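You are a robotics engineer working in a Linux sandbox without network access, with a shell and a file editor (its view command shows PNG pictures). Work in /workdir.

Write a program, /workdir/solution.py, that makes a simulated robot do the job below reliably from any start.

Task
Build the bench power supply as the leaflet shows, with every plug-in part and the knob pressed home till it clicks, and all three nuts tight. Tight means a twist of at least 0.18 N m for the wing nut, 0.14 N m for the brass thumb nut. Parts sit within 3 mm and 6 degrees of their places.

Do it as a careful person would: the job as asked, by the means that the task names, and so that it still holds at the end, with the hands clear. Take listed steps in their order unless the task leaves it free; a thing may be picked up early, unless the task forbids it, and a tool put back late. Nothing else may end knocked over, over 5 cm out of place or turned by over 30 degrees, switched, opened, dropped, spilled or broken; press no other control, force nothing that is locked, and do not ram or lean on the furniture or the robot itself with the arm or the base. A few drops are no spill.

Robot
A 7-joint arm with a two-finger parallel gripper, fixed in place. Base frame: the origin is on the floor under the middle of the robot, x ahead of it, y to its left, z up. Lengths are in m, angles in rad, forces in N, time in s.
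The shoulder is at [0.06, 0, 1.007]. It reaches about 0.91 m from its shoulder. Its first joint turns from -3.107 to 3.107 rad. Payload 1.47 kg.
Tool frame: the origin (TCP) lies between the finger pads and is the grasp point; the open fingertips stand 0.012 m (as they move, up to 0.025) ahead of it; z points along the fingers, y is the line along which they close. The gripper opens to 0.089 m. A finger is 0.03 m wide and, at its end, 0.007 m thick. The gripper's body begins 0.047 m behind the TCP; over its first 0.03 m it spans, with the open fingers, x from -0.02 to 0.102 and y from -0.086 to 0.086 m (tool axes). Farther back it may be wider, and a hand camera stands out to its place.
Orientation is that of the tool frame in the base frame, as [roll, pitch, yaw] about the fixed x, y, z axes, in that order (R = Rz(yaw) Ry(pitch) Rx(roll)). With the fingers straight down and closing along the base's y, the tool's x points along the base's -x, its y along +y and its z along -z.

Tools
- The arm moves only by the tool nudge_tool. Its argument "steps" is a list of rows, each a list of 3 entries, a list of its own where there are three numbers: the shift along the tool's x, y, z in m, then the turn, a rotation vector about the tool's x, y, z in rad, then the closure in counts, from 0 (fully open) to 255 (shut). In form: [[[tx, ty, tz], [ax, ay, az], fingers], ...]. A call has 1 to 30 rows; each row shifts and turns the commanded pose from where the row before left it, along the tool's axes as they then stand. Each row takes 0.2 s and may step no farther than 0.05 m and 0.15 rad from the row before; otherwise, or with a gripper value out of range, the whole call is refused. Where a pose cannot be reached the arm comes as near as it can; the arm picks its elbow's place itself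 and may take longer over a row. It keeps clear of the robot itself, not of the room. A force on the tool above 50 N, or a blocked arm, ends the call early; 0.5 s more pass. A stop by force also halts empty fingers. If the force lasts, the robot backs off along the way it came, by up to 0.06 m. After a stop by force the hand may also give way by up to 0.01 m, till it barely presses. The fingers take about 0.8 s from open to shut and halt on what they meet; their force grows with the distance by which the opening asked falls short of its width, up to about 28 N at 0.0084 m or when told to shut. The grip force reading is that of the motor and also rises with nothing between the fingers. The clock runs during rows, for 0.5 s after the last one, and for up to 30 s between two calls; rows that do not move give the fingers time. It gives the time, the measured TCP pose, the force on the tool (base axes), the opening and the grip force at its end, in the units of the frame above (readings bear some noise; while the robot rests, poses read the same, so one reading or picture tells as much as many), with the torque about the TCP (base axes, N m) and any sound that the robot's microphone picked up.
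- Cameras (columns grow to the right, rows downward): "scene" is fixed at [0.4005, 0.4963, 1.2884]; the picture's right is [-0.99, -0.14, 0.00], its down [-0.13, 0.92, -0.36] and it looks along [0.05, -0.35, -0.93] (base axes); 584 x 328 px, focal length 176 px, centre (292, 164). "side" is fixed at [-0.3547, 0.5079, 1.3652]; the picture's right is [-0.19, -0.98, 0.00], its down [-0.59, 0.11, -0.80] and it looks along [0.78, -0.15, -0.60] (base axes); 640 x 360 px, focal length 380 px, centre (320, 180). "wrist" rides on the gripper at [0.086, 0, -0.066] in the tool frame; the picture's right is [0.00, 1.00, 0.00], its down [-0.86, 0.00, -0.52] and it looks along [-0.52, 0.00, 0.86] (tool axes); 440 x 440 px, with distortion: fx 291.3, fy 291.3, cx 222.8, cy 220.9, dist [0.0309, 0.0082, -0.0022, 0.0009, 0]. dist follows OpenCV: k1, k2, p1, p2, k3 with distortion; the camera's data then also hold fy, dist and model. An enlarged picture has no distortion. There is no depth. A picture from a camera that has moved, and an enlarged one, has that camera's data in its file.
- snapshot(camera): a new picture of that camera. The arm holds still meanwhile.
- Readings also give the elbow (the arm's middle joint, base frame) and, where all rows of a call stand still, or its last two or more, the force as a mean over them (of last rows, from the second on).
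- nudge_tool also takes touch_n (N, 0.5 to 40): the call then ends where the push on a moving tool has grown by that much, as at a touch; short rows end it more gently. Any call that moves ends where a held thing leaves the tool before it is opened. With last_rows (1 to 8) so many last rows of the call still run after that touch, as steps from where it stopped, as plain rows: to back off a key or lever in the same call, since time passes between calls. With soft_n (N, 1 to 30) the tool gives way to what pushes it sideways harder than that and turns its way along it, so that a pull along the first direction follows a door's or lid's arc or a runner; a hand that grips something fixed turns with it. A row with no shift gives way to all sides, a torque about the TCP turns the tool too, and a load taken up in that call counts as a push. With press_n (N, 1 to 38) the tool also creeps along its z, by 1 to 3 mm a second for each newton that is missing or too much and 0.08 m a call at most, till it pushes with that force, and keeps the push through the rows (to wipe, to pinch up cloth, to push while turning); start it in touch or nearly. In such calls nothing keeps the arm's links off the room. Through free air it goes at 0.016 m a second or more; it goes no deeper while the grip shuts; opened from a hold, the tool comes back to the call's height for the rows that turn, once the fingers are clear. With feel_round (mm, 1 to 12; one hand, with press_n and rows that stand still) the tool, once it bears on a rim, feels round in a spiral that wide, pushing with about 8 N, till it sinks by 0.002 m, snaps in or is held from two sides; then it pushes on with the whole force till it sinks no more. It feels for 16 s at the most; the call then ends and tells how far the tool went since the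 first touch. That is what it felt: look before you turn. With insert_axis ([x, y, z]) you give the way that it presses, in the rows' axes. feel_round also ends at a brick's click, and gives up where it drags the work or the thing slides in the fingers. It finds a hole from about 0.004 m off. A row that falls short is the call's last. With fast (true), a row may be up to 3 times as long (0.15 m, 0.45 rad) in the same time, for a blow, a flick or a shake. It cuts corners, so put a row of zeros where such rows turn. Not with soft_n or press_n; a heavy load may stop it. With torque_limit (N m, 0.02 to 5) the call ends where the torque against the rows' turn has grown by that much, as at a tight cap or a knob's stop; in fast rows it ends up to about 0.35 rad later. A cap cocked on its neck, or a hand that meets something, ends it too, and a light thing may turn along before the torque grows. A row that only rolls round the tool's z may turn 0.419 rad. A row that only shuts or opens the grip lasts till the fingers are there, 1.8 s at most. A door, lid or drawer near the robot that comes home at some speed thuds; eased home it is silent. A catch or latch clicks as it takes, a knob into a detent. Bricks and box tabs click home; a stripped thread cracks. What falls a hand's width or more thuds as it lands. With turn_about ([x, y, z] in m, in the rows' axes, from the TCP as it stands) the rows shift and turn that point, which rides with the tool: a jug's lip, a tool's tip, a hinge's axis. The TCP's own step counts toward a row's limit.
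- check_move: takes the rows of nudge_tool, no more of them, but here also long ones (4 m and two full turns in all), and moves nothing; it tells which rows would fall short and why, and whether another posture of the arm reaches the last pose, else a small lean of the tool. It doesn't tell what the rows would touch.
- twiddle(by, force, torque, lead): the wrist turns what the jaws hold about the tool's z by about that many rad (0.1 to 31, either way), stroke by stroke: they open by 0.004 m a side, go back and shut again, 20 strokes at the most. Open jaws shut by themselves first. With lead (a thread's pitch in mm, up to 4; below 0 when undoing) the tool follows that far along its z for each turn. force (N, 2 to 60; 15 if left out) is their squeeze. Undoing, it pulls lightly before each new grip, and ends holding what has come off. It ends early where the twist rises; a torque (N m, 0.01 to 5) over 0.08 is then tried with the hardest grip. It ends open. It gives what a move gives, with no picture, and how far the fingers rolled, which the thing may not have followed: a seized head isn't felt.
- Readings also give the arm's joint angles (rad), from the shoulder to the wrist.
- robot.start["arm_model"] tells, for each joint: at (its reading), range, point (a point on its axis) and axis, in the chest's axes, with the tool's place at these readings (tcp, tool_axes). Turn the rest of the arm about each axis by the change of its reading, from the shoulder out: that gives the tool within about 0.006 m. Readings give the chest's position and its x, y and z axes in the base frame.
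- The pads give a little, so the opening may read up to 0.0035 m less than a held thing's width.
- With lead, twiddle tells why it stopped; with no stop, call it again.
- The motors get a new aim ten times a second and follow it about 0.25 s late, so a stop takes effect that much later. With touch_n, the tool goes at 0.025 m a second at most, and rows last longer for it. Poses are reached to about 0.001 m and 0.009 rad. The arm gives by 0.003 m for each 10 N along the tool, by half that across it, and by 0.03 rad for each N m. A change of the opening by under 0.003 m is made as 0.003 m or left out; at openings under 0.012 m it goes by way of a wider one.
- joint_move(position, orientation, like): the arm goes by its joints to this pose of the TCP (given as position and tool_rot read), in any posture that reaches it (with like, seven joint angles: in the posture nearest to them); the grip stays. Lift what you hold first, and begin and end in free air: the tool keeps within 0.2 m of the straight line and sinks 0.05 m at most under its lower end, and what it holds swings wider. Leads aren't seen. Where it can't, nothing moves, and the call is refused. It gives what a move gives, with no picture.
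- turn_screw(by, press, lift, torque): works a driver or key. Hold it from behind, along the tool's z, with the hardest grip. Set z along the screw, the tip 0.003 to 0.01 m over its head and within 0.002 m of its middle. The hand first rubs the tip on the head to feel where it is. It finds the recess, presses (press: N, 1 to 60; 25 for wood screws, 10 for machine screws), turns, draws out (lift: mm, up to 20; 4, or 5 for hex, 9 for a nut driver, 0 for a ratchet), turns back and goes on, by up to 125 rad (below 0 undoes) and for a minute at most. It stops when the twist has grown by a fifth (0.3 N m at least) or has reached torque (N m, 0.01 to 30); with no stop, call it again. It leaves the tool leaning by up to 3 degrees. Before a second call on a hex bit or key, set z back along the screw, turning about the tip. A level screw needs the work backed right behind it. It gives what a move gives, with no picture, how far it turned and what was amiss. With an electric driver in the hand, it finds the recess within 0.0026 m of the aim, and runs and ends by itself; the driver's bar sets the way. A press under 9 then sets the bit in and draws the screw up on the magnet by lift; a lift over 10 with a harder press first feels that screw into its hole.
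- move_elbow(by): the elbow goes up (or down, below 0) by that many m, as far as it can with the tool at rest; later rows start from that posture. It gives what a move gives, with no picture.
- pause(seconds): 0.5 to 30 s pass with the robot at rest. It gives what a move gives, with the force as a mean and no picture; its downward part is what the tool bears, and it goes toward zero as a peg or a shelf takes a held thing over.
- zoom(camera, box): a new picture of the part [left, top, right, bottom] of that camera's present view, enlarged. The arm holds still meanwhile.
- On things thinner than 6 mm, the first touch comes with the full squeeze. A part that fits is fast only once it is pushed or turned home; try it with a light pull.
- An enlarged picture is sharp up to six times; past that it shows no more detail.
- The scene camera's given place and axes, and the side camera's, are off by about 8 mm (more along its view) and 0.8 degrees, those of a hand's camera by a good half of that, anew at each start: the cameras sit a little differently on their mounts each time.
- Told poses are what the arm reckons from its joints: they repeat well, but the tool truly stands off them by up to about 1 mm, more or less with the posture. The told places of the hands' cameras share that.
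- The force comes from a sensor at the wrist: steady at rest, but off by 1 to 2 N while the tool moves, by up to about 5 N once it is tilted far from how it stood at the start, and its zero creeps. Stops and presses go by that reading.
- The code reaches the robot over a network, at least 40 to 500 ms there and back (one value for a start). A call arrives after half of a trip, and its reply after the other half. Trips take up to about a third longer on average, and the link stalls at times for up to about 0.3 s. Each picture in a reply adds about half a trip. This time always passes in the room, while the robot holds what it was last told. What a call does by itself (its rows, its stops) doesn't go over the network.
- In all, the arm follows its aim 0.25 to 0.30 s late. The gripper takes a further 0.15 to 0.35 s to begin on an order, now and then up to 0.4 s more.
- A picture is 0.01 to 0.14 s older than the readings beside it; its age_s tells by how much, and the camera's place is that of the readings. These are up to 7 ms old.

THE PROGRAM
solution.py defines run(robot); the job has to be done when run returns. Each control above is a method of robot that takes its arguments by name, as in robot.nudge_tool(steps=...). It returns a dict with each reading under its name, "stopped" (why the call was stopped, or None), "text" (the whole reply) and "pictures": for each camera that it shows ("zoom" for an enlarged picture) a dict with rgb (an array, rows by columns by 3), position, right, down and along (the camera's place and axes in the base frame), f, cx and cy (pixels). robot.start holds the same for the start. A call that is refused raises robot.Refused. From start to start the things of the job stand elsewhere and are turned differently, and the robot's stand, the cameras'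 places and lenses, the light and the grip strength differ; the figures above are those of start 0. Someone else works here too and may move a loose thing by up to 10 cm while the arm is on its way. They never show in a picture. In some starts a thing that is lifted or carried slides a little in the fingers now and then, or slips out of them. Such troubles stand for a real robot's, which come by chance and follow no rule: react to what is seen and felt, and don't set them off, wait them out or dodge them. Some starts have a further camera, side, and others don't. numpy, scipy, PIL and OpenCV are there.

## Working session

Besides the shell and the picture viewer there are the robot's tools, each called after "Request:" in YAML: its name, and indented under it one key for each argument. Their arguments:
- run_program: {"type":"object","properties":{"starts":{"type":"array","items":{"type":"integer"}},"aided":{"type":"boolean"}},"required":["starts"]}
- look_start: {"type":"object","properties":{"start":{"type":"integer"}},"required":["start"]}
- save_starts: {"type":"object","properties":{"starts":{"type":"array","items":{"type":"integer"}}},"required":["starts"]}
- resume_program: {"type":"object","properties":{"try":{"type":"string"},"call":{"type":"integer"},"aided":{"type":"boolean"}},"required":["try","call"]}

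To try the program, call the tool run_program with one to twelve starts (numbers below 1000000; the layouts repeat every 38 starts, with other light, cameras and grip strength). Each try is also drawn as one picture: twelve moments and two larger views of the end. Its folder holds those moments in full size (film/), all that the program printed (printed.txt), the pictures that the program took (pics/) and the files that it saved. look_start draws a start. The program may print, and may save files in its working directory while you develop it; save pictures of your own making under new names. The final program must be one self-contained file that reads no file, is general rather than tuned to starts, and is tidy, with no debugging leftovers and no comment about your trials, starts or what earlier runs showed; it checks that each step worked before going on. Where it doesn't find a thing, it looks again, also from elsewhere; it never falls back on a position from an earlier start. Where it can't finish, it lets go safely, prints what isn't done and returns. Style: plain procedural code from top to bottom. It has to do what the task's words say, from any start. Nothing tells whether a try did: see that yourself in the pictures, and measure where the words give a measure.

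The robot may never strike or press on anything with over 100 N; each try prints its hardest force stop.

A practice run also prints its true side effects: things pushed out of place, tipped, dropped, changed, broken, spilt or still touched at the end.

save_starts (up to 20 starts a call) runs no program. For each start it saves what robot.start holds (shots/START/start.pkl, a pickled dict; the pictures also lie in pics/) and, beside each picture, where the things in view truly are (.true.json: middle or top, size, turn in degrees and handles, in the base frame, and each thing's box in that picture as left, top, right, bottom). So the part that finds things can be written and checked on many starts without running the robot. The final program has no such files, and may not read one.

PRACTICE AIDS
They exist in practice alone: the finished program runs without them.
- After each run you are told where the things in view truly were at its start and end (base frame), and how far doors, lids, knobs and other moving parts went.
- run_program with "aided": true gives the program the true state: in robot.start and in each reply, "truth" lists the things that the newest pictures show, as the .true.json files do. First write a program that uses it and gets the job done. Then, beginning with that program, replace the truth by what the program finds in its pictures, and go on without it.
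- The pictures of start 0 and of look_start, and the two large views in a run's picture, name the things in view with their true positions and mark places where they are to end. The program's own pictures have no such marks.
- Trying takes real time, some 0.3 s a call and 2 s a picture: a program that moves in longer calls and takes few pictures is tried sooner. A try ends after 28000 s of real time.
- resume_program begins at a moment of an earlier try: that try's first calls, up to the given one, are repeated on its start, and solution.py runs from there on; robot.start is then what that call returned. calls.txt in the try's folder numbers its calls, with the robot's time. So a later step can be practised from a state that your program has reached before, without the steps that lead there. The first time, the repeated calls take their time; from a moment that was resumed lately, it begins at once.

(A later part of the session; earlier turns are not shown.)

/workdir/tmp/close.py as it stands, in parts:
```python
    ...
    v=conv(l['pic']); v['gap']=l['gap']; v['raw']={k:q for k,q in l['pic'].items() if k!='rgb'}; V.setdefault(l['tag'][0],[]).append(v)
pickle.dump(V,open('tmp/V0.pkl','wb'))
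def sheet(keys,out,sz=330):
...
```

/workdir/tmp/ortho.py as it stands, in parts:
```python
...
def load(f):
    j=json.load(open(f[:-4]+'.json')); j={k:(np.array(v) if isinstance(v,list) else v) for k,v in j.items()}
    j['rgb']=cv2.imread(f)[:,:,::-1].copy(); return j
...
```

View /workdir/tmp/t.png

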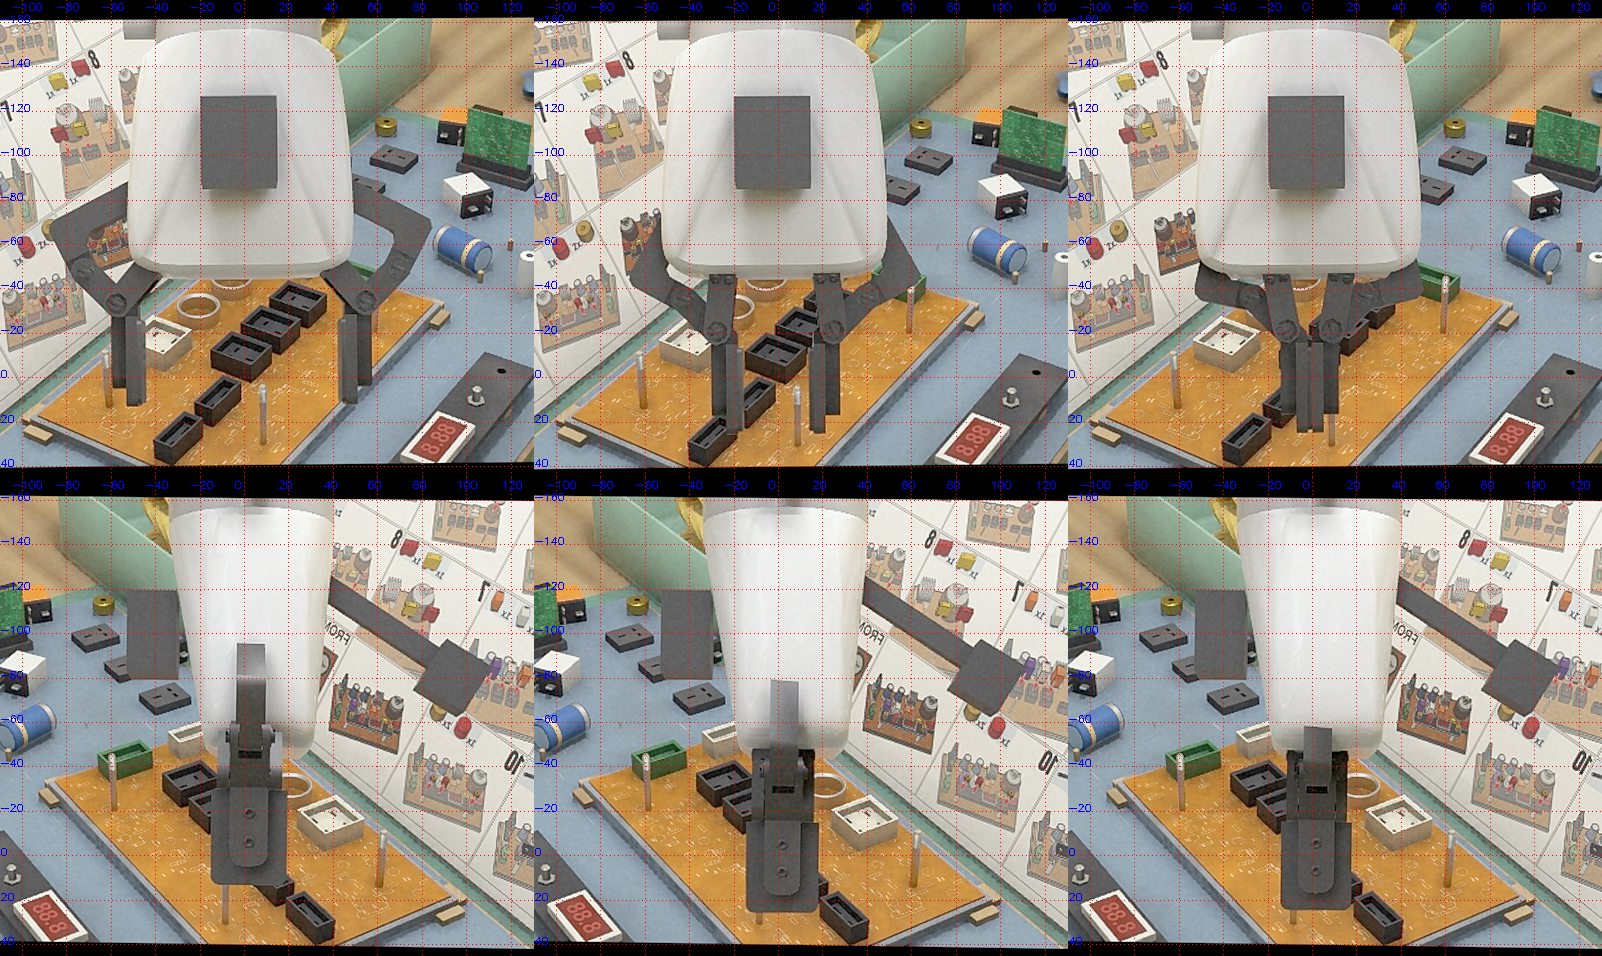

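```bash
cd /workdir
mkdir -p src && cat > src/a_geom.py <<'E'
import cv2
import numpy as np
from scipy.spatial.transform import Rotation

UP = np.array([0.0, 0.0, 1.0])


# ---------------------------------------------------------------- poses

def unit(v):
    v = np.asarray(v, float)
    return v / np.maximum(np.linalg.norm(v, axis=-1, keepdims=True), 1e-12)


def turn(axis, degrees):
    return Rotation.from_rotvec(unit(axis) * np.radians(degrees)).as_matrix()


def frame(position=(0, 0, 0), axes=np.eye(3)):
    pose = np.eye(4)
    pose[:3, :3], pose[:3, 3] = axes, position
    return pose


def inverse(pose):
    return frame(-pose[:3, :3].T @ pose[:3, 3], pose[:3, :3].T)


def apply(pose, points):
    return np.asarray(points, float) @ pose[:3, :3].T + pose[:3, 3]


def shifted(pose, offset):
    return frame(offset) @ pose


def raised(pose, height):
    return shifted(pose, UP * height)


def twist(step):
    """The pose made by a shift (mm) and a rotation vector (rad)."""
    return frame(step[:3], Rotation.from_rotvec(step[3:]).as_matrix())


def rotation_vector(axes):
    return Rotation.from_matrix(axes[:3, :3]).as_rotvec()


def degrees_between(a, b):
    return np.degrees(np.arccos(np.clip(unit(a) @ unit(b), -1, 1)))


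def swing(a, b):
    """The shortest rotation that takes direction a to direction b."""
    return turn(np.cross(a, b), degrees_between(a, b))


# ---------------------------------------------------------------- shapes

def prism(low, high, colour, fillet=0.0):
    """A convex solid between two rings of corners."""
    low, high = np.array(low, float), np.array(high, float)
    middle = (low.mean(0) + high.mean(0)) / 2
    sides = np.cross(np.roll(low, -1, 0) - low, high - low)
    cap = np.cross(low[1] - low[0], low[2] - low[1])
    normals = unit(np.vstack([sides, cap, cap]))
    anchors = np.vstack([low, low[0], high[0]])
    normals *= np.sign(np.sum(normals * (anchors - middle), 1))[:, None]
    return dict(low=low, high=high, normals=normals, offsets=np.sum(normals * anchors, 1),
                colour=colour, fillet=fillet)


def box(x, y, z, colour, fillet=0.0, at=(0, 0)):
    """A box of x by y, from z[0] up to z[1]."""
    ring = np.array([[-x, -y], [x, -y], [x, y], [-x, y]]) / 2 + at
    return prism(np.c_[ring, [z[0]] * 4], np.c_[ring, [z[1]] * 4], colour, fillet)


def rod(diameter, z, colour, fillet=0.0, at=(0, 0), top=None, sides=28):
    """A cylinder, or a cone's stump if its top has another diameter."""
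    angles = (np.arange(sides) + 0.5) * 2 * np.pi / sides
    ring = np.c_[np.cos(angles), np.sin(angles)] / 2
    return prism(np.c_[ring * diameter + at, [z[0]] * sides],
                 np.c_[ring * (top or diameter) + at, [z[1]] * sides], colour, fillet)


def moved(solids, pose):
    return [prism(apply(pose, s['low']), apply(pose, s['high']), s['colour'], s['fillet'])
            for s in solids]


def inside(solids, points, margin=0.0):
    found = np.zeros(len(points), bool)
    for s in solids:
        found |= (points @ s['normals'].T - s['offsets']).max(1) < margin
    return found


def hidden(solids, points, eye):
    """Which points have one of the solids between them and the eye."""
    rays = unit(eye - points)
    found = np.zeros(len(points), bool)
    for s in solids:
        room = s['offsets'] - 0.05 - points @ s['normals'].T
        rate = rays @ s['normals'].T
        reach = room / np.where(np.abs(rate) < 1e-9, 1e-9, rate)
        enter = np.where(rate < 0, reach, 0.0).max(1)
        leave = np.where(rate >= 0, reach, 1e9).min(1)
        found |= np.maximum(enter, 0.0) < leave
    return found


def edge_samples(solids, spacing):
    """Rows of point, direction, the two faces' normals, fillet and length along all edges."""
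    rows = []
    for s in solids:
        low, high, normals, n = s['low'], s['high'], s['normals'], len(s['low'])
        for i in range(n):
            j = (i + 1) % n
            for a, b, other in ((low[i], low[j], n), (high[i], high[j], n + 1),
                                (low[i], high[i], (i - 1) % n)):
                length = np.linalg.norm(b - a)
                count = max(1, int(length / spacing + 0.37))
                if length > 0.3:
                    rest = np.r_[(b - a) / length, normals[i], normals[other], s['fillet'],
                                 length / count]
                    rows += [np.r_[a + (b - a) * (k + 0.5) / count, rest] for k in range(count)]
    rows = np.array(rows)
    return rows[~inside(solids, rows[:, :3], -0.1)]


def face_samples(solids, spacing):
    """Points on the outside of the solids, with their normals times their areas and colours."""
    points, areas, colours = [], [], []
    for s in solids:
        low, high, n = s['low'], s['high'], len(s['low'])
        quads = [(low[i], low[(i + 1) % n], high[(i + 1) % n], high[i], i) for i in range(n)]
        for ring, face in ((low, n), (high, n + 1)):
            quads += [(ring[i], ring[i + 1], ring[n - 2 - i], ring[n - 1 - i], face)
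                      for i in range(n // 2 - 1)]
        for a, b, c, d, face in quads:
            across = max(1, round(np.linalg.norm(b - a + c - d) / 2 / spacing))
            along = max(1, round(np.linalg.norm(d - a + c - b) / 2 / spacing))
            u, v = np.meshgrid((np.arange(across) + 0.5) / across, (np.arange(along) + 0.5) / along)
            u, v = u.reshape(-1, 1), v.reshape(-1, 1)
            area = np.linalg.norm(np.cross(c - a, d - b)) / 2 / len(u)
            points.append((a + (b - a) * u) * (1 - v) + (d + (c - d) * u) * v)
            areas += [s['normals'][face] * area] * len(u)
            colours += [s['colour']] * len(u)
    points, areas, colours = np.vstack(points), np.array(areas), np.array(colours)
    outer = ~inside(solids, points + 0.02 * unit(areas))
    return points[outer], areas[outer], colours[outer]
E
cat > src/c_edges.py <<'E'


# ---------------------------------------------------------------- fitting a shape to edges

def project(view, points):
    """Pixels and depths of points of the bench frame."""
    local = (points - view['camera'][:3, 3]) @ view['camera'][:3, :3]
    depth = np.maximum(local[..., 2], 1.0)
    return local[..., :2] * (view['f'] / depth)[..., None] + view['centre'], depth


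def within(view, pixels, border=0):
    height, width = view['rgb'].shape[:2]
    return ((pixels >= border) & (pixels <= np.array([width, height]) - 1 - border)).all(-1)


def outline(shape, pose, view, screens=()):
    """The shape's edge points that the view sees: indices, places in the shape's frame."""
    rows = shape['edges']
    eye = apply(inverse(pose), view['camera'][:3, 3])
    rays = unit(eye - rows[:, :3])
    first, second, fillet = rows[:, 6:9], rows[:, 9:12], rows[:, 12:13]
    facing_a, facing_b = np.sum(rays * first, 1), np.sum(rays * second, 1)
    bend = np.sum(first * second, 1)
    rim = facing_a * facing_b < 0
    crease = (np.minimum(facing_a, facing_b) > 0.12) & (bend < 0.85)
    end_on = np.abs(np.sum(rays * rows[:, 3:6], 1)) > 0.97
    outward = unit(np.cross(rows[:, 3:6], rays))
    outward *= np.sign(np.sum(outward * (first + second), 1))[:, None]
    outward[~rim] = unit(first + second)[~rim]
    points = rows[:, :3] + fillet * (outward - (first + second) / (1 + bend)[:, None])
    seen = np.where((rim | crease) & ~end_on)[0]
    seen = seen[within(view, project(view, apply(pose, points[seen]))[0], 4)]
    seen = seen[~hidden(shape['solids'], rows[seen, :3], eye)]
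    seen = seen[~hidden(screens, apply(pose, rows[seen, :3]), view['camera'][:3, 3])]
    return seen, points[seen]


def match_edges(shape, pose, view, reach, screens=()):
    """For each edge point, the nearest clear edge of the picture within reach (mm)."""
    seen, points = outline(shape, pose, view, screens)
    if len(seen) == 0:
        return None
    pixels, depth = project(view, apply(pose, points))
    ahead = project(view, apply(pose, points + shape['edges'][seen, 3:6]))[0] - pixels
    scale = view['f'] / np.median(depth)
    along = unit(ahead)
    across = along[:, ::-1] * [-1, 1]
    span = max(2.5, reach * scale)
    pitch = max(0.7, span / 14)
    steps = np.arange(-int(span / pitch) - 2, int(span / pitch) + 3) * pitch
    line = pixels[:, None] + across[:, None] * steps[None, :, None]
    picture = view['smooth'] if pitch > 1.5 else view['tone']
    profile = sum(cv2.remap(picture, (line + along[:, None] * side).astype('f4'), None,
                            cv2.INTER_LINEAR, borderMode=cv2.BORDER_REPLICATE)
                  for side in np.array([-1, 0, 1]) * max(1.2, 0.3 * scale)) / 3
    slope = np.linalg.norm(profile[:, 2:] - profile[:, :-2], axis=2) / (2 * pitch)
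    left, middle, right = slope[:, :-2], slope[:, 1:-1], slope[:, 2:]
    strength = middle / (middle + 6.0) * ((middle >= left) & (middle > right) & (middle > 1.5))
    best = np.argmax(strength * np.exp(-0.5 * (steps[2:-2] / (0.75 * span)) ** 2), 1)
    left, middle, right, strength = (a[np.arange(len(best)), best]
                                     for a in (left, middle, right, strength))
    fraction = 0.5 * (left - right) / np.minimum(left - 2 * middle + right, -1e-6)
    offset = steps[2:-2][best] + np.clip(fraction, -0.5, 0.5) * pitch
    return dict(view=view, seen=seen, points=points, across=across, scale=scale,
                found=pixels + across * offset[:, None], strength=strength,
                length=shape['edges'][seen, 13] * np.linalg.norm(ahead, axis=1) / scale)


def misfit(match, pose):
    """How far (mm) the edges found lie beside the edges of the shape at this pose."""
    pixels = project(match['view'], apply(pose, match['points']))[0]
    return np.sum((pixels - match['found']) * match['across'], 1) / match['scale']


def solve(errors, weights, size, reach, prior):
    """Robust Gauss-Newton; prior(x) gives extra errors that are not down-weighted."""
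    x = np.zeros(size)
    probes = np.eye(size) * 1e-5
    error, extra = errors(x), prior(x)
    slopes = np.array([errors(p) - error for p in probes]).T / 1e-5
    extra_slopes = np.array([prior(p) - extra for p in probes]).T / 1e-5
    for width in (0.6, 0.4, 0.3, 0.25):
        w = weights / (1 + ((error + slopes @ x) / (width * reach)) ** 2) ** 2
        x = -np.linalg.solve(slopes.T @ (slopes * w[:, None]) + extra_slopes.T @ extra_slopes,
                             slopes.T @ (w * error) + extra_slopes.T @ extra)
    return x


def fit_edges(shape, pose, views, reaches=(2.5, 1.5, 1.0, 0.6, 0.5), screens=(), belief=None):
    """Refines a pose; belief(pose) gives errors for what else is known about it."""
    damping = np.array([1, 1, 1, 10, 10, 10]) * 0.25
    for reach in reaches:
        matches = [match_edges(shape, pose, v, reach, [*screens, *v['screens']]) for v in views]
        matches = [m for m in matches if m]
        if not matches:
            break
        step = solve(
            lambda x: np.concatenate([misfit(m, pose @ twist(x)) for m in matches]),
            np.concatenate([m['strength'] * m['length'] for m in matches]), 6, reach,
            lambda x: np.r_[x * damping, belief(pose @ twist(x)) if belief else []])
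        pose = pose @ twist(step)
    return pose


def edge_support(shape, pose, views, screens=()):
    """The length (mm) of the shape's edges that the views confirm, and the length in view."""
    confirmed = total = 0.0
    for view in views:
        m = match_edges(shape, pose, view, 0.6, [*screens, *view['screens']])
        if m:
            near = np.exp(-0.5 * (misfit(m, pose) / max(0.3, 0.8 / m['scale'])) ** 2)
            confirmed += np.sum(m['length'] * near * np.minimum(1, m['strength'] / 0.4))
            total += m['length'].sum()
    return confirmed, total
E
cat > tmp/dims.py <<'E'
import pickle,sys
exec(open('src/a_geom.py').read()); exec(open('src/c_edges.py').read())
V=pickle.load(open('tmp/V0.pkl','rb'))
def mk(v):
    t=v['rgb'].astype('f4')
    return dict(rgb=v['rgb'],f=v['f'],centre=np.array([v['cx'],v['cy']])-0.5,camera=frame(v['c'],v['R']),tone=cv2.GaussianBlur(t,(0,0),0.7),smooth=cv2.GaussianBlur(t,(0,0),1.6),screens=[])
def shp(sol,sp=1.0): return dict(solids=sol,edges=edge_samples(sol,sp))
def draw(shape,pose,v,sz=440):
    im=cv2.resize(v['rgb'][:,:,::-1],(sz,sz),interpolation=cv2.INTER_CUBIC).copy(); s=sz/440
    seen,p=outline(shape,pose,v)
    for q in project(v,apply(pose,p))[0]: cv2.circle(im,(int((q[0]+.5)*s*16-8),int((q[1]+.5)*s*16-8)),14,(255,0,255),-1,cv2.LINE_AA,4)
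    return im[::-1,::-1]
def fitdims(build,d,pose,views,fixed=(),reaches=(2,1.5,1,.7,.5,.4,.4),sp=1.0,upright=False):
    keys=[k for k in d if k not in fixed]
    for reach in reaches:
        sh=shp(build(**d),sp); ms=[m for m in (match_edges(sh,pose,v,reach) for v in views) if m]
        dE=[]
        for k in keys:
            e=edge_samples(build(**{**d,k:d[k]+1e-4}),sp)
            dE.append((e[:,:3]-sh['edges'][:,:3])/1e-4 if len(e)==len(sh['edges']) else sh['edges'][:,:3]*0)
        dE=np.array(dE).reshape(len(keys),len(sh['edges']),3)
        def err(x):
            D=np.tensordot(x[6:],dE,1)
            return np.concatenate([misfit({**m,'points':m['points']+D[m['seen']]},pose@twist(x[:6])) for m in ms])
        w=np.concatenate([m['strength']*m['length'] for m in ms])
        damp=np.r_[[.3]*3,[3]*3,[.5]*len(keys)]
        if upright: damp[:6]=upright
        x=solve(err,w,6+len(keys),reach,lambda x:x*damp)
        pose=pose@twist(x[:6]); d={**d,**{k:d[k]+x[6+i] for i,k in enumerate(keys)}}
    sh=shp(build(**d),sp)
    print({k:round(float(v),2) for k,v in d.items()},'pos',np.round(pose[:3,3],2),'z',np.round(pose[:3,2],3),'sup',np.round(edge_support(sh,pose,views)))
    return sh,pose,d
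def truthpose(c,zdir,xdir,mid):
    z=unit(zdir); x=unit(xdir); R=np.array([x,np.cross(z,x),z]).T
    return frame(np.array(c)-R@[0,0,mid],R)
def hd(a): return np.array([np.cos(np.radians(a)),np.sin(np.radians(a)),0])
E
cat > tmp/dims1.py <<'E'
exec(open('tmp/dims.py').read())
def relay(a,b,h,hb,pl,px,py,pw,pt,qy,qw,mx,my,mo):
    return [box(a,b,(0,hb),'k',.5),box(a,b,(hb,h),'w',.5),box(mx,my,(h,h+.6),'k',at=(0,mo))]+[box(pw,pt,(-pl,0),'s',at=(s*px,py)) for s in(-1,1)]+[box(pt,qw,(-pl,0),'s',at=(0,qy))]
def rect(a,b,h,hb,hp,pl,px,py,pw,pt,ft):
    return [box(a,b,(0,hb),'k',.7),box(a,b,(hb,hp),'w')]+[box(ft,b,(hp,h),'w',at=((a-ft)*(i/5-.5),0)) for i in range(6)]+[box(pw,pt,(-pl,0),'s',at=(s*px,t*py)) for s in(-1,1) for t in(-1,1)]
def fuse(a,b,h,hb,la,lb,pl,px,pw,pt):
    return [box(a,b,(0,hb),'k',.5),box(la,lb,(hb,h),'k',.4)]+[box(pw,pt,(-pl,0),'s',at=(s*px,0)) for s in(-1,1)]
def term(a,b,h,pl,py,pw,sd,sy):
    return [box(a,b,(0,h),'k',.6)]+[box(pw,pw,(-pl,0),'s',at=(0,s*py)) for s in(-1,0,1)]+[rod(sd,(h,h+.3),'s',at=(0,s*sy),sides=12) for s in(-1,0,1)]
def cap(d,h,a,b,c,e,td):
    return [rod(d,(0,a),'b',1.),rod(d,(a,b),'s'),rod(d,(b,c),'b'),rod(d,(c,e),'y'),rod(d,(e,h),'b',1.2),rod(td,(h,h+.1),'s')]
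def wing(d,h,hd_,t,x0,z0,x1,x2,z2,z3,x4,x5,z5):
    o=[rod(d,(0,h),'s',.5),rod(hd_,(-.05,h+.05),'k')]
    for s in(-1,1):
        ring=[(x0,z0),(x1,z0),(x2,z2),(x2,z3),(x4,z3),(x5,z5)]
        o.append(prism([(s*x,-t/2,z) for x,z in ring],[(s*x,t/2,z) for x,z in ring],'s'))
    return o
J={'relay':(relay,dict(a=21,b=28,h=33,hb=5,pl=7,px=5,py=6,pw=5,pt=1.5,qy=-7,qw=5,mx=11,my=4,mo=9),truthpose((286,126,10.5),hd(59),(0,0,-1),13.3)),
'rect':(rect,dict(a=28,b=28,h=29,hb=11,hp=14,pl=7,px=7.5,py=8,pw=6,pt=1.5,ft=1.6),truthpose((-281,72,14),hd(94),(0,0,1),11)),
'fuse':(fuse,dict(a=28,b=9,h=22,hb=19,la=29,lb=10,pl=6,px=8,pw=8,pt=1.5),truthpose((-279,-21,5),hd(178),hd(88),8)),
'term':(term,dict(a=13,b=31,h=22,pl=7,py=9.5,pw=2.2,sd=5,sy=9.5),truthpose((373,-13,6.5),hd(122+0),(0,0,1),7.5)),
'cap':(cap,dict(d=25,h=42,a=2,b=6,c=32,e=36,td=19),truthpose((208,95,12.5),hd(-104),(0,0,1),21)),
'wing':(wing,dict(d=13.5,h=9,hd_=6.5,t=3,x0=5,z0=2,x1=8.5,x2=16,z2=11.5,z3=17,x4=10.5,x5=5,z5=8),truthpose((-213,258,7),hd(93),hd(3),8.5))}
rows=[]
for k in sys.argv[1:]:
    b,d,p=J[k]; vs=[mk(v) for i,v in enumerate(V[k]) if not (k=='relay' and i==2)]
    if k=='cap': vs=vs[1:]
    best=None; sh=shp(b(**d),1.5)
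    for ya in ((0,) if k in('wing',) else (-8,0,8)):
      for fl in ((0,180) if k=='relay' else (0,)):
        c=apply(p,[0,0,12]); q=frame(c,turn(UP,ya))@frame(-c)@p@frame(axes=turn(UP,fl))
        q=fit_edges(sh,q,vs,(4,4,3,2,1.5,1,.6)); s=edge_support(sh,q,vs)[0]
        if best is None or s>best[0]: best=(s,q)
    print(k); sh,p,d=fitdims(b,d,best[1],vs,reaches=(1.5,1.2,1,.7,.5,.4,.4))
    rows.append(np.hstack([draw(sh,p,v,400) for v in vs[:4]]))
cv2.imwrite('tmp/t.png',np.vstack(rows))
E
python3 tmp/dims1.py relay rect fuse term cap wing
```

```text
relay
{'a': 20.72, 'b': 27.84, 'h': 34.24, 'hb': 5.06, 'pl': 5.82, 'px': 5.0, 'py': 6.26, 'pw': 4.83, 'pt': 0.0, 'qy': -7.15, 'qw': 5.66, 'mx': 12.65, 'my': 4.12, 'mo': 9.17} pos [277.64 114.74  11.06] z [ 0.536  0.844 -0.007] sup [1020. 1207.]
rect
{'a': 27.84, 'b': 27.9, 'h': 29.11, 'hb': 10.82, 'hp': 13.89, 'pl': 6.08, 'px': 8.01, 'py': 8.01, 'pw': 6.02, 'pt': 1.74, 'ft': 1.53} pos [-281.29   61.14   14.68] z [-0.07   0.998 -0.003] sup [2063. 2455.]
fuse
{'a': 28.81, 'b': 8.85, 'h': 21.97, 'hb': 18.98, 'la': 28.89, 'lb': 10.14, 'pl': 6.18, 'px': 8.49, 'pw': 8.12, 'pt': 1.69} pos [-270.95  -21.35    4.86] z [-0.998  0.042  0.044] sup [ 861. 1032.]
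term
{'a': 12.83, 'b': 31.14, 'h': 22.83, 'pl': 5.62, 'py': 10.05, 'pw': 2.07, 'sd': 5.67, 'sy': 10.07} pos [377.04 -19.01   7.04] z [-0.538  0.843 -0.001] sup [ 931. 1102.]
cap
{'d': 25.37, 'h': 41.95, 'a': 1.92, 'b': 5.99, 'c': 30.89, 'e': 35.02, 'td': 19.8} pos [213.38 115.65  13.31] z [-0.267 -0.964 -0.001] sup [1402. 1675.]
wing
{'d': 13.73, 'h': 8.56, 'hd_': 6.48, 't': 3.06, 'x0': 5.0, 'z0': 2.27, 'x1': 8.86, 'x2': 15.88, 'z2': 10.28, 'z3': 16.6, 'x4': 9.99, 'x5': 4.82, 'z5': 8.11} pos [-212.93  251.04    7.36] z [-0.047  0.999  0.004] sup [483. 520.]
```

View /workdir/tmp/t.png

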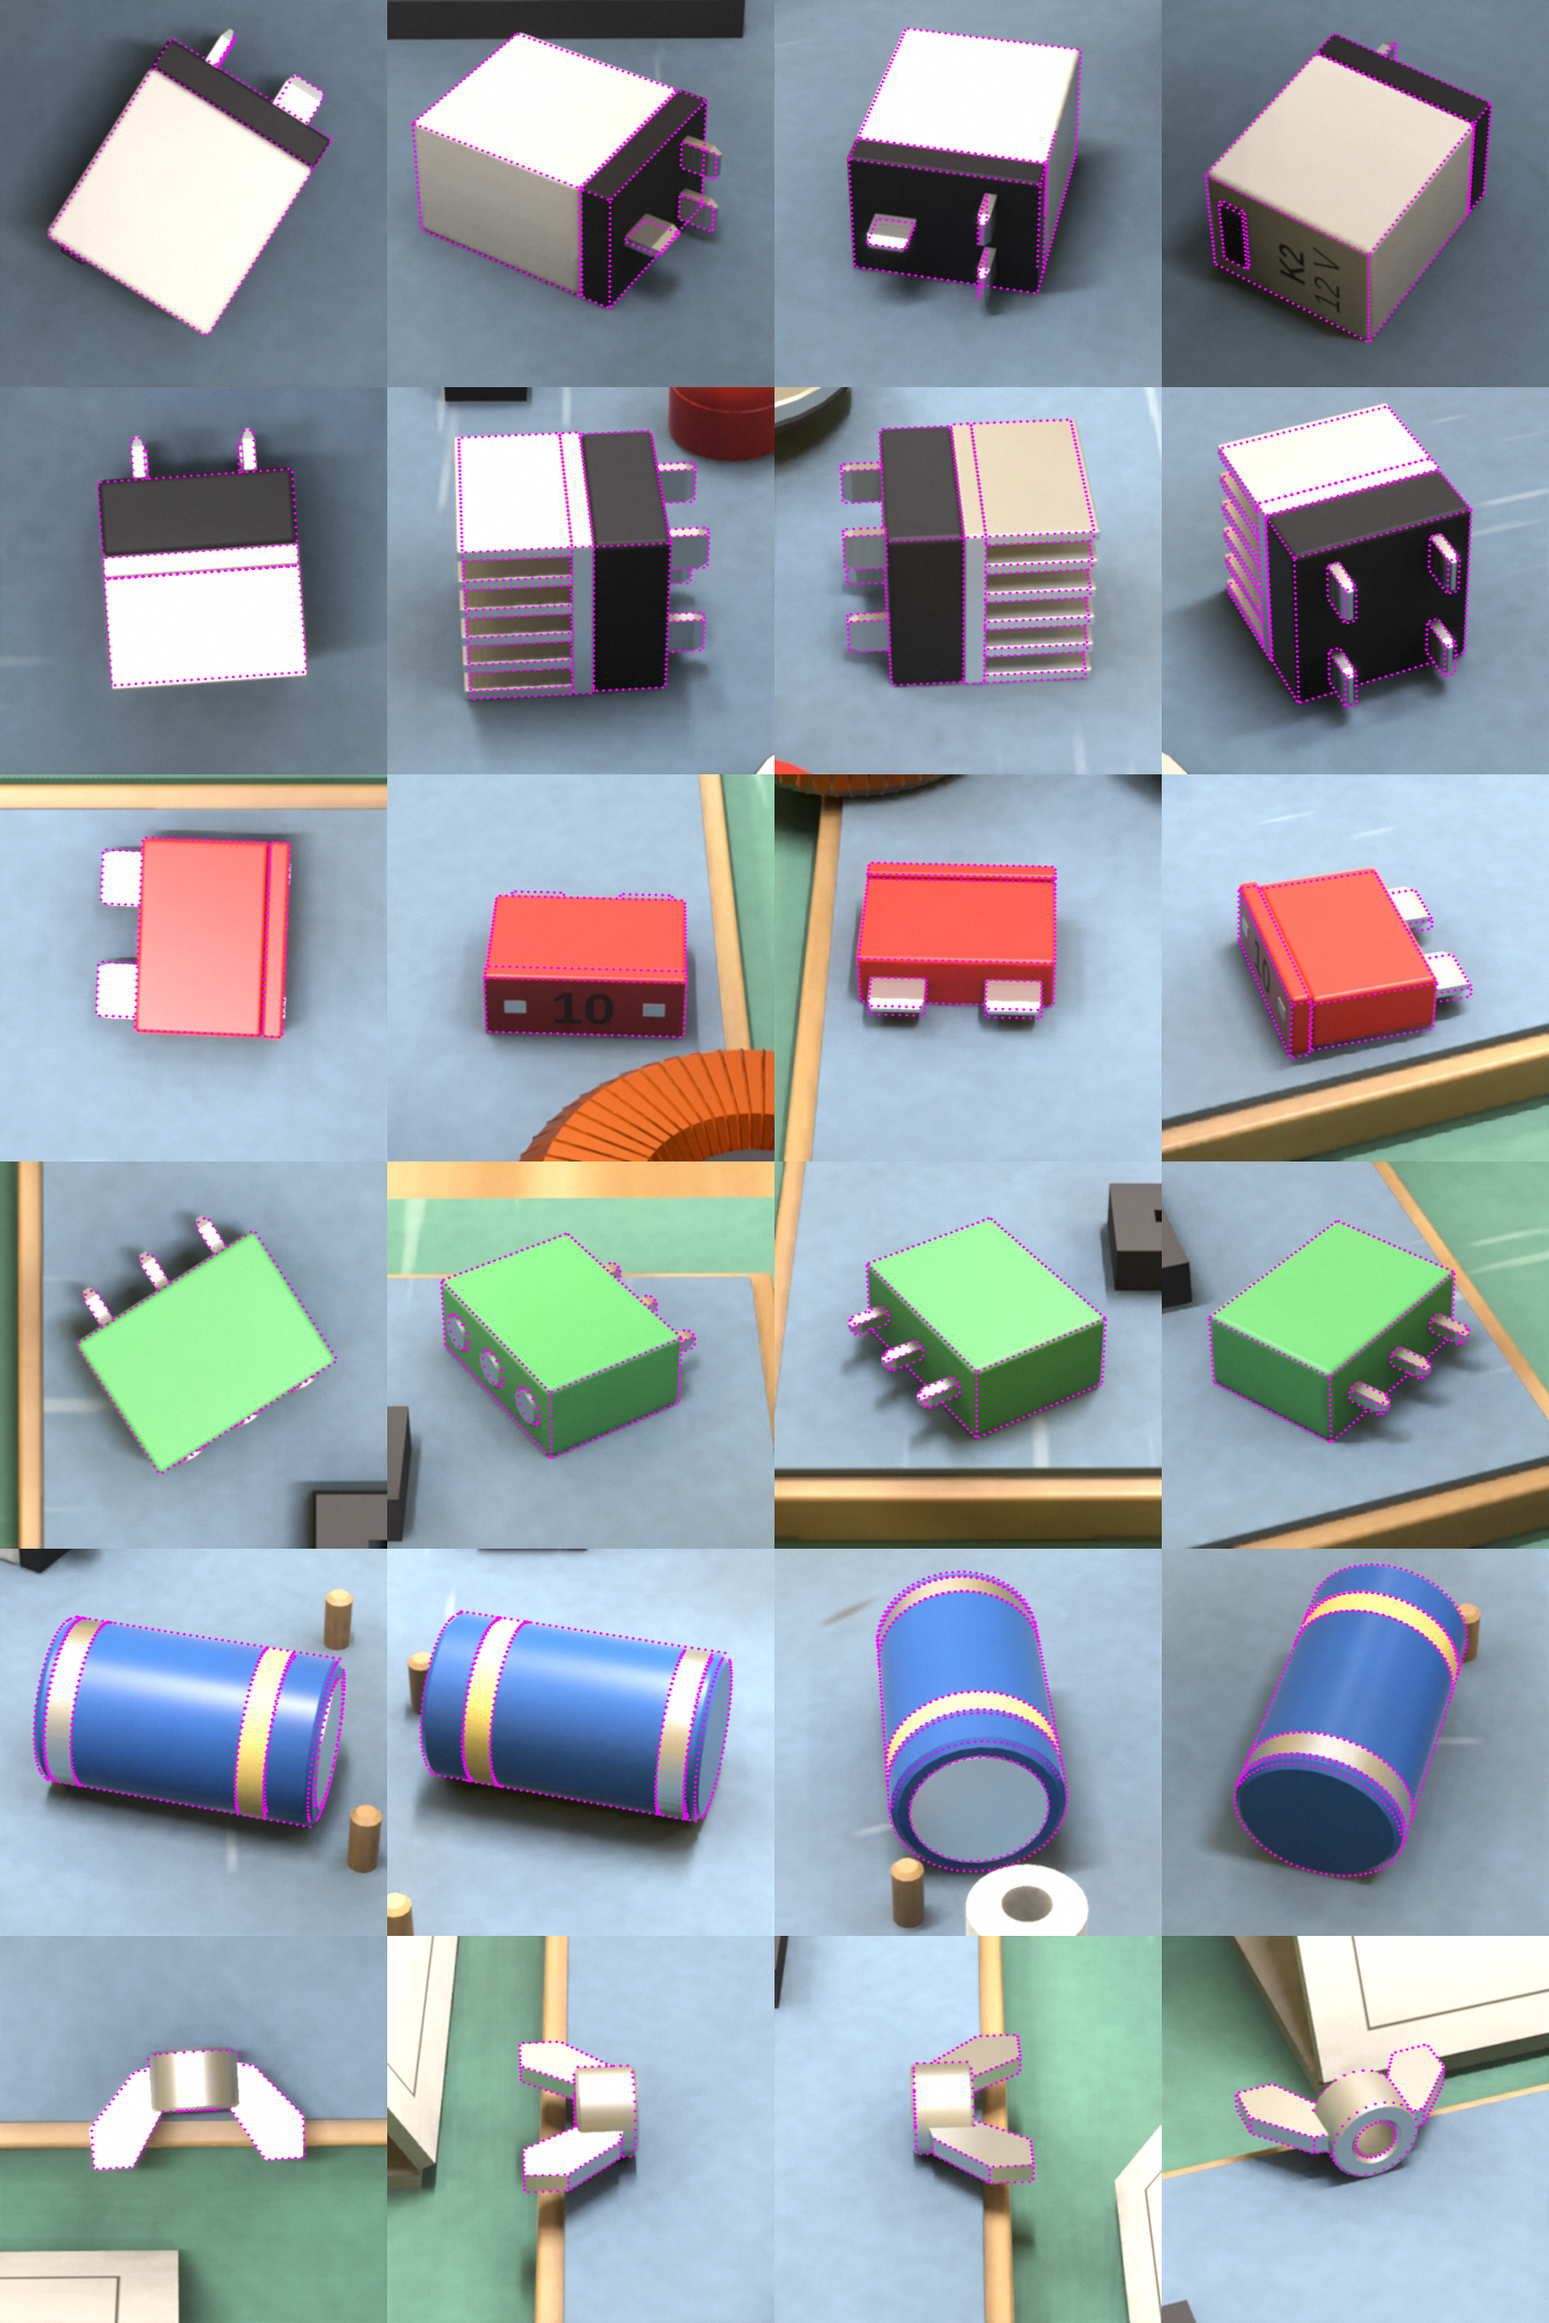

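```bash
cd /workdir
cat > tmp/dims2.py <<'E'
exec(open('tmp/dims.py').read())
def pad(d,h,hole): return [rod(d,(0,h),'r',.4,sides=32),rod(hole,(h-.05,h+.05),'k',sides=16)]
def disc(d,h,hole,d2,h2): return [rod(d2,(0,h2),'k',sides=32),rod(d,(h2,h),'r',.3,sides=32),rod(hole,(h-.05,h+.05),'k',sides=16)]
def trafo(d,h,d2,c,di,hole,dc,hc): return [rod(d2,(0,c),'c',top=d,sides=32),rod(d,(c,h-c),'c',sides=32),rod(d,(h-c,h),'c',top=d2,sides=32),rod(di,(h-.05,h+.05),'k')]
def core(dc,hole): return [rod(dc,(-.05,0),'k'),rod(hole,(0,0.05),'k',sides=16)]
def knob(d,h,c,d2,g): return [rod(d,(0,g),'r'),rod(d,(g,h-c),'r'),rod(d,(h-c,h),'r',top=d2)]
def spacer(d,h,hole): return [rod(d,(0,h),'w'),rod(hole,(-.05,h+.05),'k',sides=16)]
def nut(d,h,hole,d2,h2): return [rod(d2,(0,h2),'k'),rod(d,(h2,h),'w',.5),rod(hole,(-.05,h+.05),'k',sides=16)]
def card(a,b,h,t,tx,tb,H,hx,hy,hyo,h0,h1,bx,bw,b1,b2,b0,bh,ha,hb):
    x0=tx+t/2
    return [box(a,b,(0,h),'k',.3),box(t,tb,(h,H),'g',at=(tx,0)),box(hx,hy,(h0,h1),'k',.3,at=(x0+hx/2,hyo))]+[box(bx,bw,(b0,bh),'b',.7,at=(x0+bx/2,y)) for y in(b1,b2)]+[box(ha,hb,(-7,0),'k')]
def panel(a,b,h,hx,hole,mx,ma,mb,mh,wa,wb,sx,sd,sh,nd,nh):
    return [box(a,b,(0,h),'k'),box(ma,mb,(h,mh),'w',.5,at=(mx,0)),box(wa,wb,(mh,mh+.05),'r',at=(mx,0)),rod(sd,(nh,sh),'s',.7,at=(sx,0),sides=16),rod(nd,(h,nh),'s',at=(sx,0),sides=12)]+[rod(hole,(h-.05,h+.05),'k',at=(s*hx,0),sides=12) for s in(-1,1)]
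def hold(a,b,h): return [box(a,b,(0,h),'k')]
U=[.3,.3,.3,1000,1000,1000]; U2=[.3,.3,1000,1000,1000,3]
J={'pad':(pad,dict(d=54,h=3,hole=6.5),(-340,210,10.5),U),'disc':(disc,dict(d=48.5,h=6,hole=6.5,d2=48,h2=2),(-340,30,10.5),U),
'trafo':(trafo,dict(d=58.5,h=28,d2=50,c=4,di=28,hole=7,dc=22,hc=25),(-352,-41,.5),U),
'core':(core,dict(dc=22,hole=7),(-352,-41,26),U),
'knob':(knob,dict(d=22,h=16,c=2,d2=19,g=9),(-222,40,.5),U),'spacer':(spacer,dict(d=14,h=35,hole=6),(193,33,.5),U),
'nut':(nut,dict(d=20,h=13,hole=5.5,d2=13,h2=3),(287,-8,.5),U),
'card':(card,dict(a=12,b=58,h=8,t=2,tx=-3,tb=60,H=52,hx=8,hy=27,hyo=15,h0=14,h1=50,bx=6,bw=9,b1=-8,b2=-20,b0=35,bh=46,ha=16,hb=62),(345,130,7.5),U2),
'panel':(panel,dict(a=180,b=40,h=4,hx=75,hole=6.5,mx=-22,ma=52,mb=29,mh=9,wa=44,wb=21,sx=34,sd=6,sh=18,nd=11,nh=6),(0,0,10.5),U2),
'hrelay':(hold,dict(a=27,b=34,h=7),(260,215,.5),U2),'hterm':(hold,dict(a=19,b=37,h=7),(345,30,.5),U2),'hfuse':(hold,dict(a=35,b=15,h=7),(-200,90,.5),U2),'hrect':(hold,dict(a=34,b=34,h=7),(-265,210,.5),U2)}
V['core']=V['trafo']; V['panel']=V['panel1']+V['panel2']
rows=[]
for k in sys.argv[1:]:
    b,d,c,u=J[k]; vs=[mk(v) for v in V[k]]; sh=shp(b(**d),1.5); best=None
    for dx in (-3,0,3):
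      for dy in (-3,0,3):
        q=fit_edges(sh,frame(np.array(c)+[dx,dy,0]),vs,(3,2,1.5,1),belief=lambda p:np.r_[rotation_vector(p)*1000,(p[2,3]-c[2])*(30 if k!='core' else 0)]); s=edge_support(sh,q,vs)[0]
        if best is None or s>best[0]: best=(s,q)
    print(k); sh,p,d=fitdims(b,d,best[1],vs,reaches=(2,2,1.5,1.2,1,.7,.5,.4),upright=u)
    rows.append(np.hstack([draw(sh,p,v,260) for v in (vs[0],vs[1],vs[-2 if len(vs)>3 else -1])]))
if len(rows)%2: rows.append(rows[0]*0)
cv2.imwrite('tmp/t.png',np.hstack([np.vstack(rows[::2]),np.vstack(rows[1::2])]))
E
python3 tmp/dims2.py pad disc trafo core knob spacer nut card panel hrelay hterm hfuse hrect
```

```text
pad
{'d': 54.21, 'h': 2.36, 'hole': 7.15} pos [-340.47  210.18   10.71] z [ 0. -0.  1.] sup [592. 648.]
disc
{'d': 47.25, 'h': 3.78, 'hole': 7.06, 'd2': 47.88, 'h2': -0.04} pos [-340.37   30.07   12.93] z [0. 0. 1.] sup [1386. 1573.]
trafo
{'d': 58.17, 'h': 28.34, 'd2': 50.28, 'c': 4.06, 'di': 27.93, 'hole': 7.0, 'dc': 22.0, 'hc': 25.0} pos [-3.5223e+02 -4.0040e+01  2.1000e-01] z [-0.001 -0.001  1.   ] sup [2724. 3066.]
core
{'dc': 22.22, 'hole': 6.96} pos [-352.25  -40.04   25.5 ] z [0. 0. 1.] sup [419. 528.]
knob
{'d': 22.16, 'h': 16.48, 'c': 3.84, 'd2': 19.1, 'g': 9.94} pos [-226.35   46.25    1.3 ] z [0. 0. 1.] sup [ 914. 1085.]
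spacer
{'d': 14.07, 'h': 34.22, 'hole': 5.75} pos [192.84  34.57   1.15] z [ 0. -0.  1.] sup [461. 539.]
nut
{'d': 18.93, 'h': 12.91, 'hole': 7.13, 'd2': 12.82, 'h2': 2.69} pos [289.31  -3.31   0.62] z [-0. -0.  1.] sup [173. 515.]
card
{'a': 7.57, 'b': 61.14, 'h': 9.75, 't': 1.78, 'tx': -3.07, 'tb': 61.18, 'H': 52.82, 'hx': 8.98, 'hy': 26.6, 'hyo': 16.2, 'h0': 14.01, 'h1': 47.51, 'bx': 7.3, 'bw': 9.11, 'b1': -9.79, 'b2': -19.93, 'b0': 35.15, 'bh': 48.48, 'ha': 15.99, 'hb': 63.13} pos [343.98 132.14   7.5 ] z [0. 0. 1.] sup [ 951. 1425.]
panel
{'a': 180.14, 'b': 39.79, 'h': 5.97, 'hx': 75.15, 'hole': 6.27, 'mx': -21.54, 'ma': 52.45, 'mb': 28.99, 'mh': 9.2, 'wa': 44.99, 'wb': 20.52, 'sx': 34.04, 'sd': 5.97, 'sh': 17.15, 'nd': 11.09, 'nh': 5.91} pos [-0.18  0.34 10.51] z [-0.001  0.001  1.   ] sup [3495. 4839.]
hrelay
{'a': 27.21, 'b': 34.12, 'h': 7.73} pos [259.97 215.46   0.5 ] z [0. 0. 1.] sup [375. 433.]
hterm
{'a': 19.02, 'b': 36.97, 'h': 8.31} pos [344.67  30.37   0.5 ] z [0. 0. 1.] sup [575. 674.]
hfuse
{'a': 35.09, 'b': 15.7, 'h': 8.21} pos [-200.33   89.84    0.5 ] z [0. 0. 1.] sup [495. 597.]
hrect
{'a': 33.99, 'b': 34.01, 'h': 8.16} pos [-265.45  210.23    0.51] z [0. 0. 1.] sup [601. 627.]
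```

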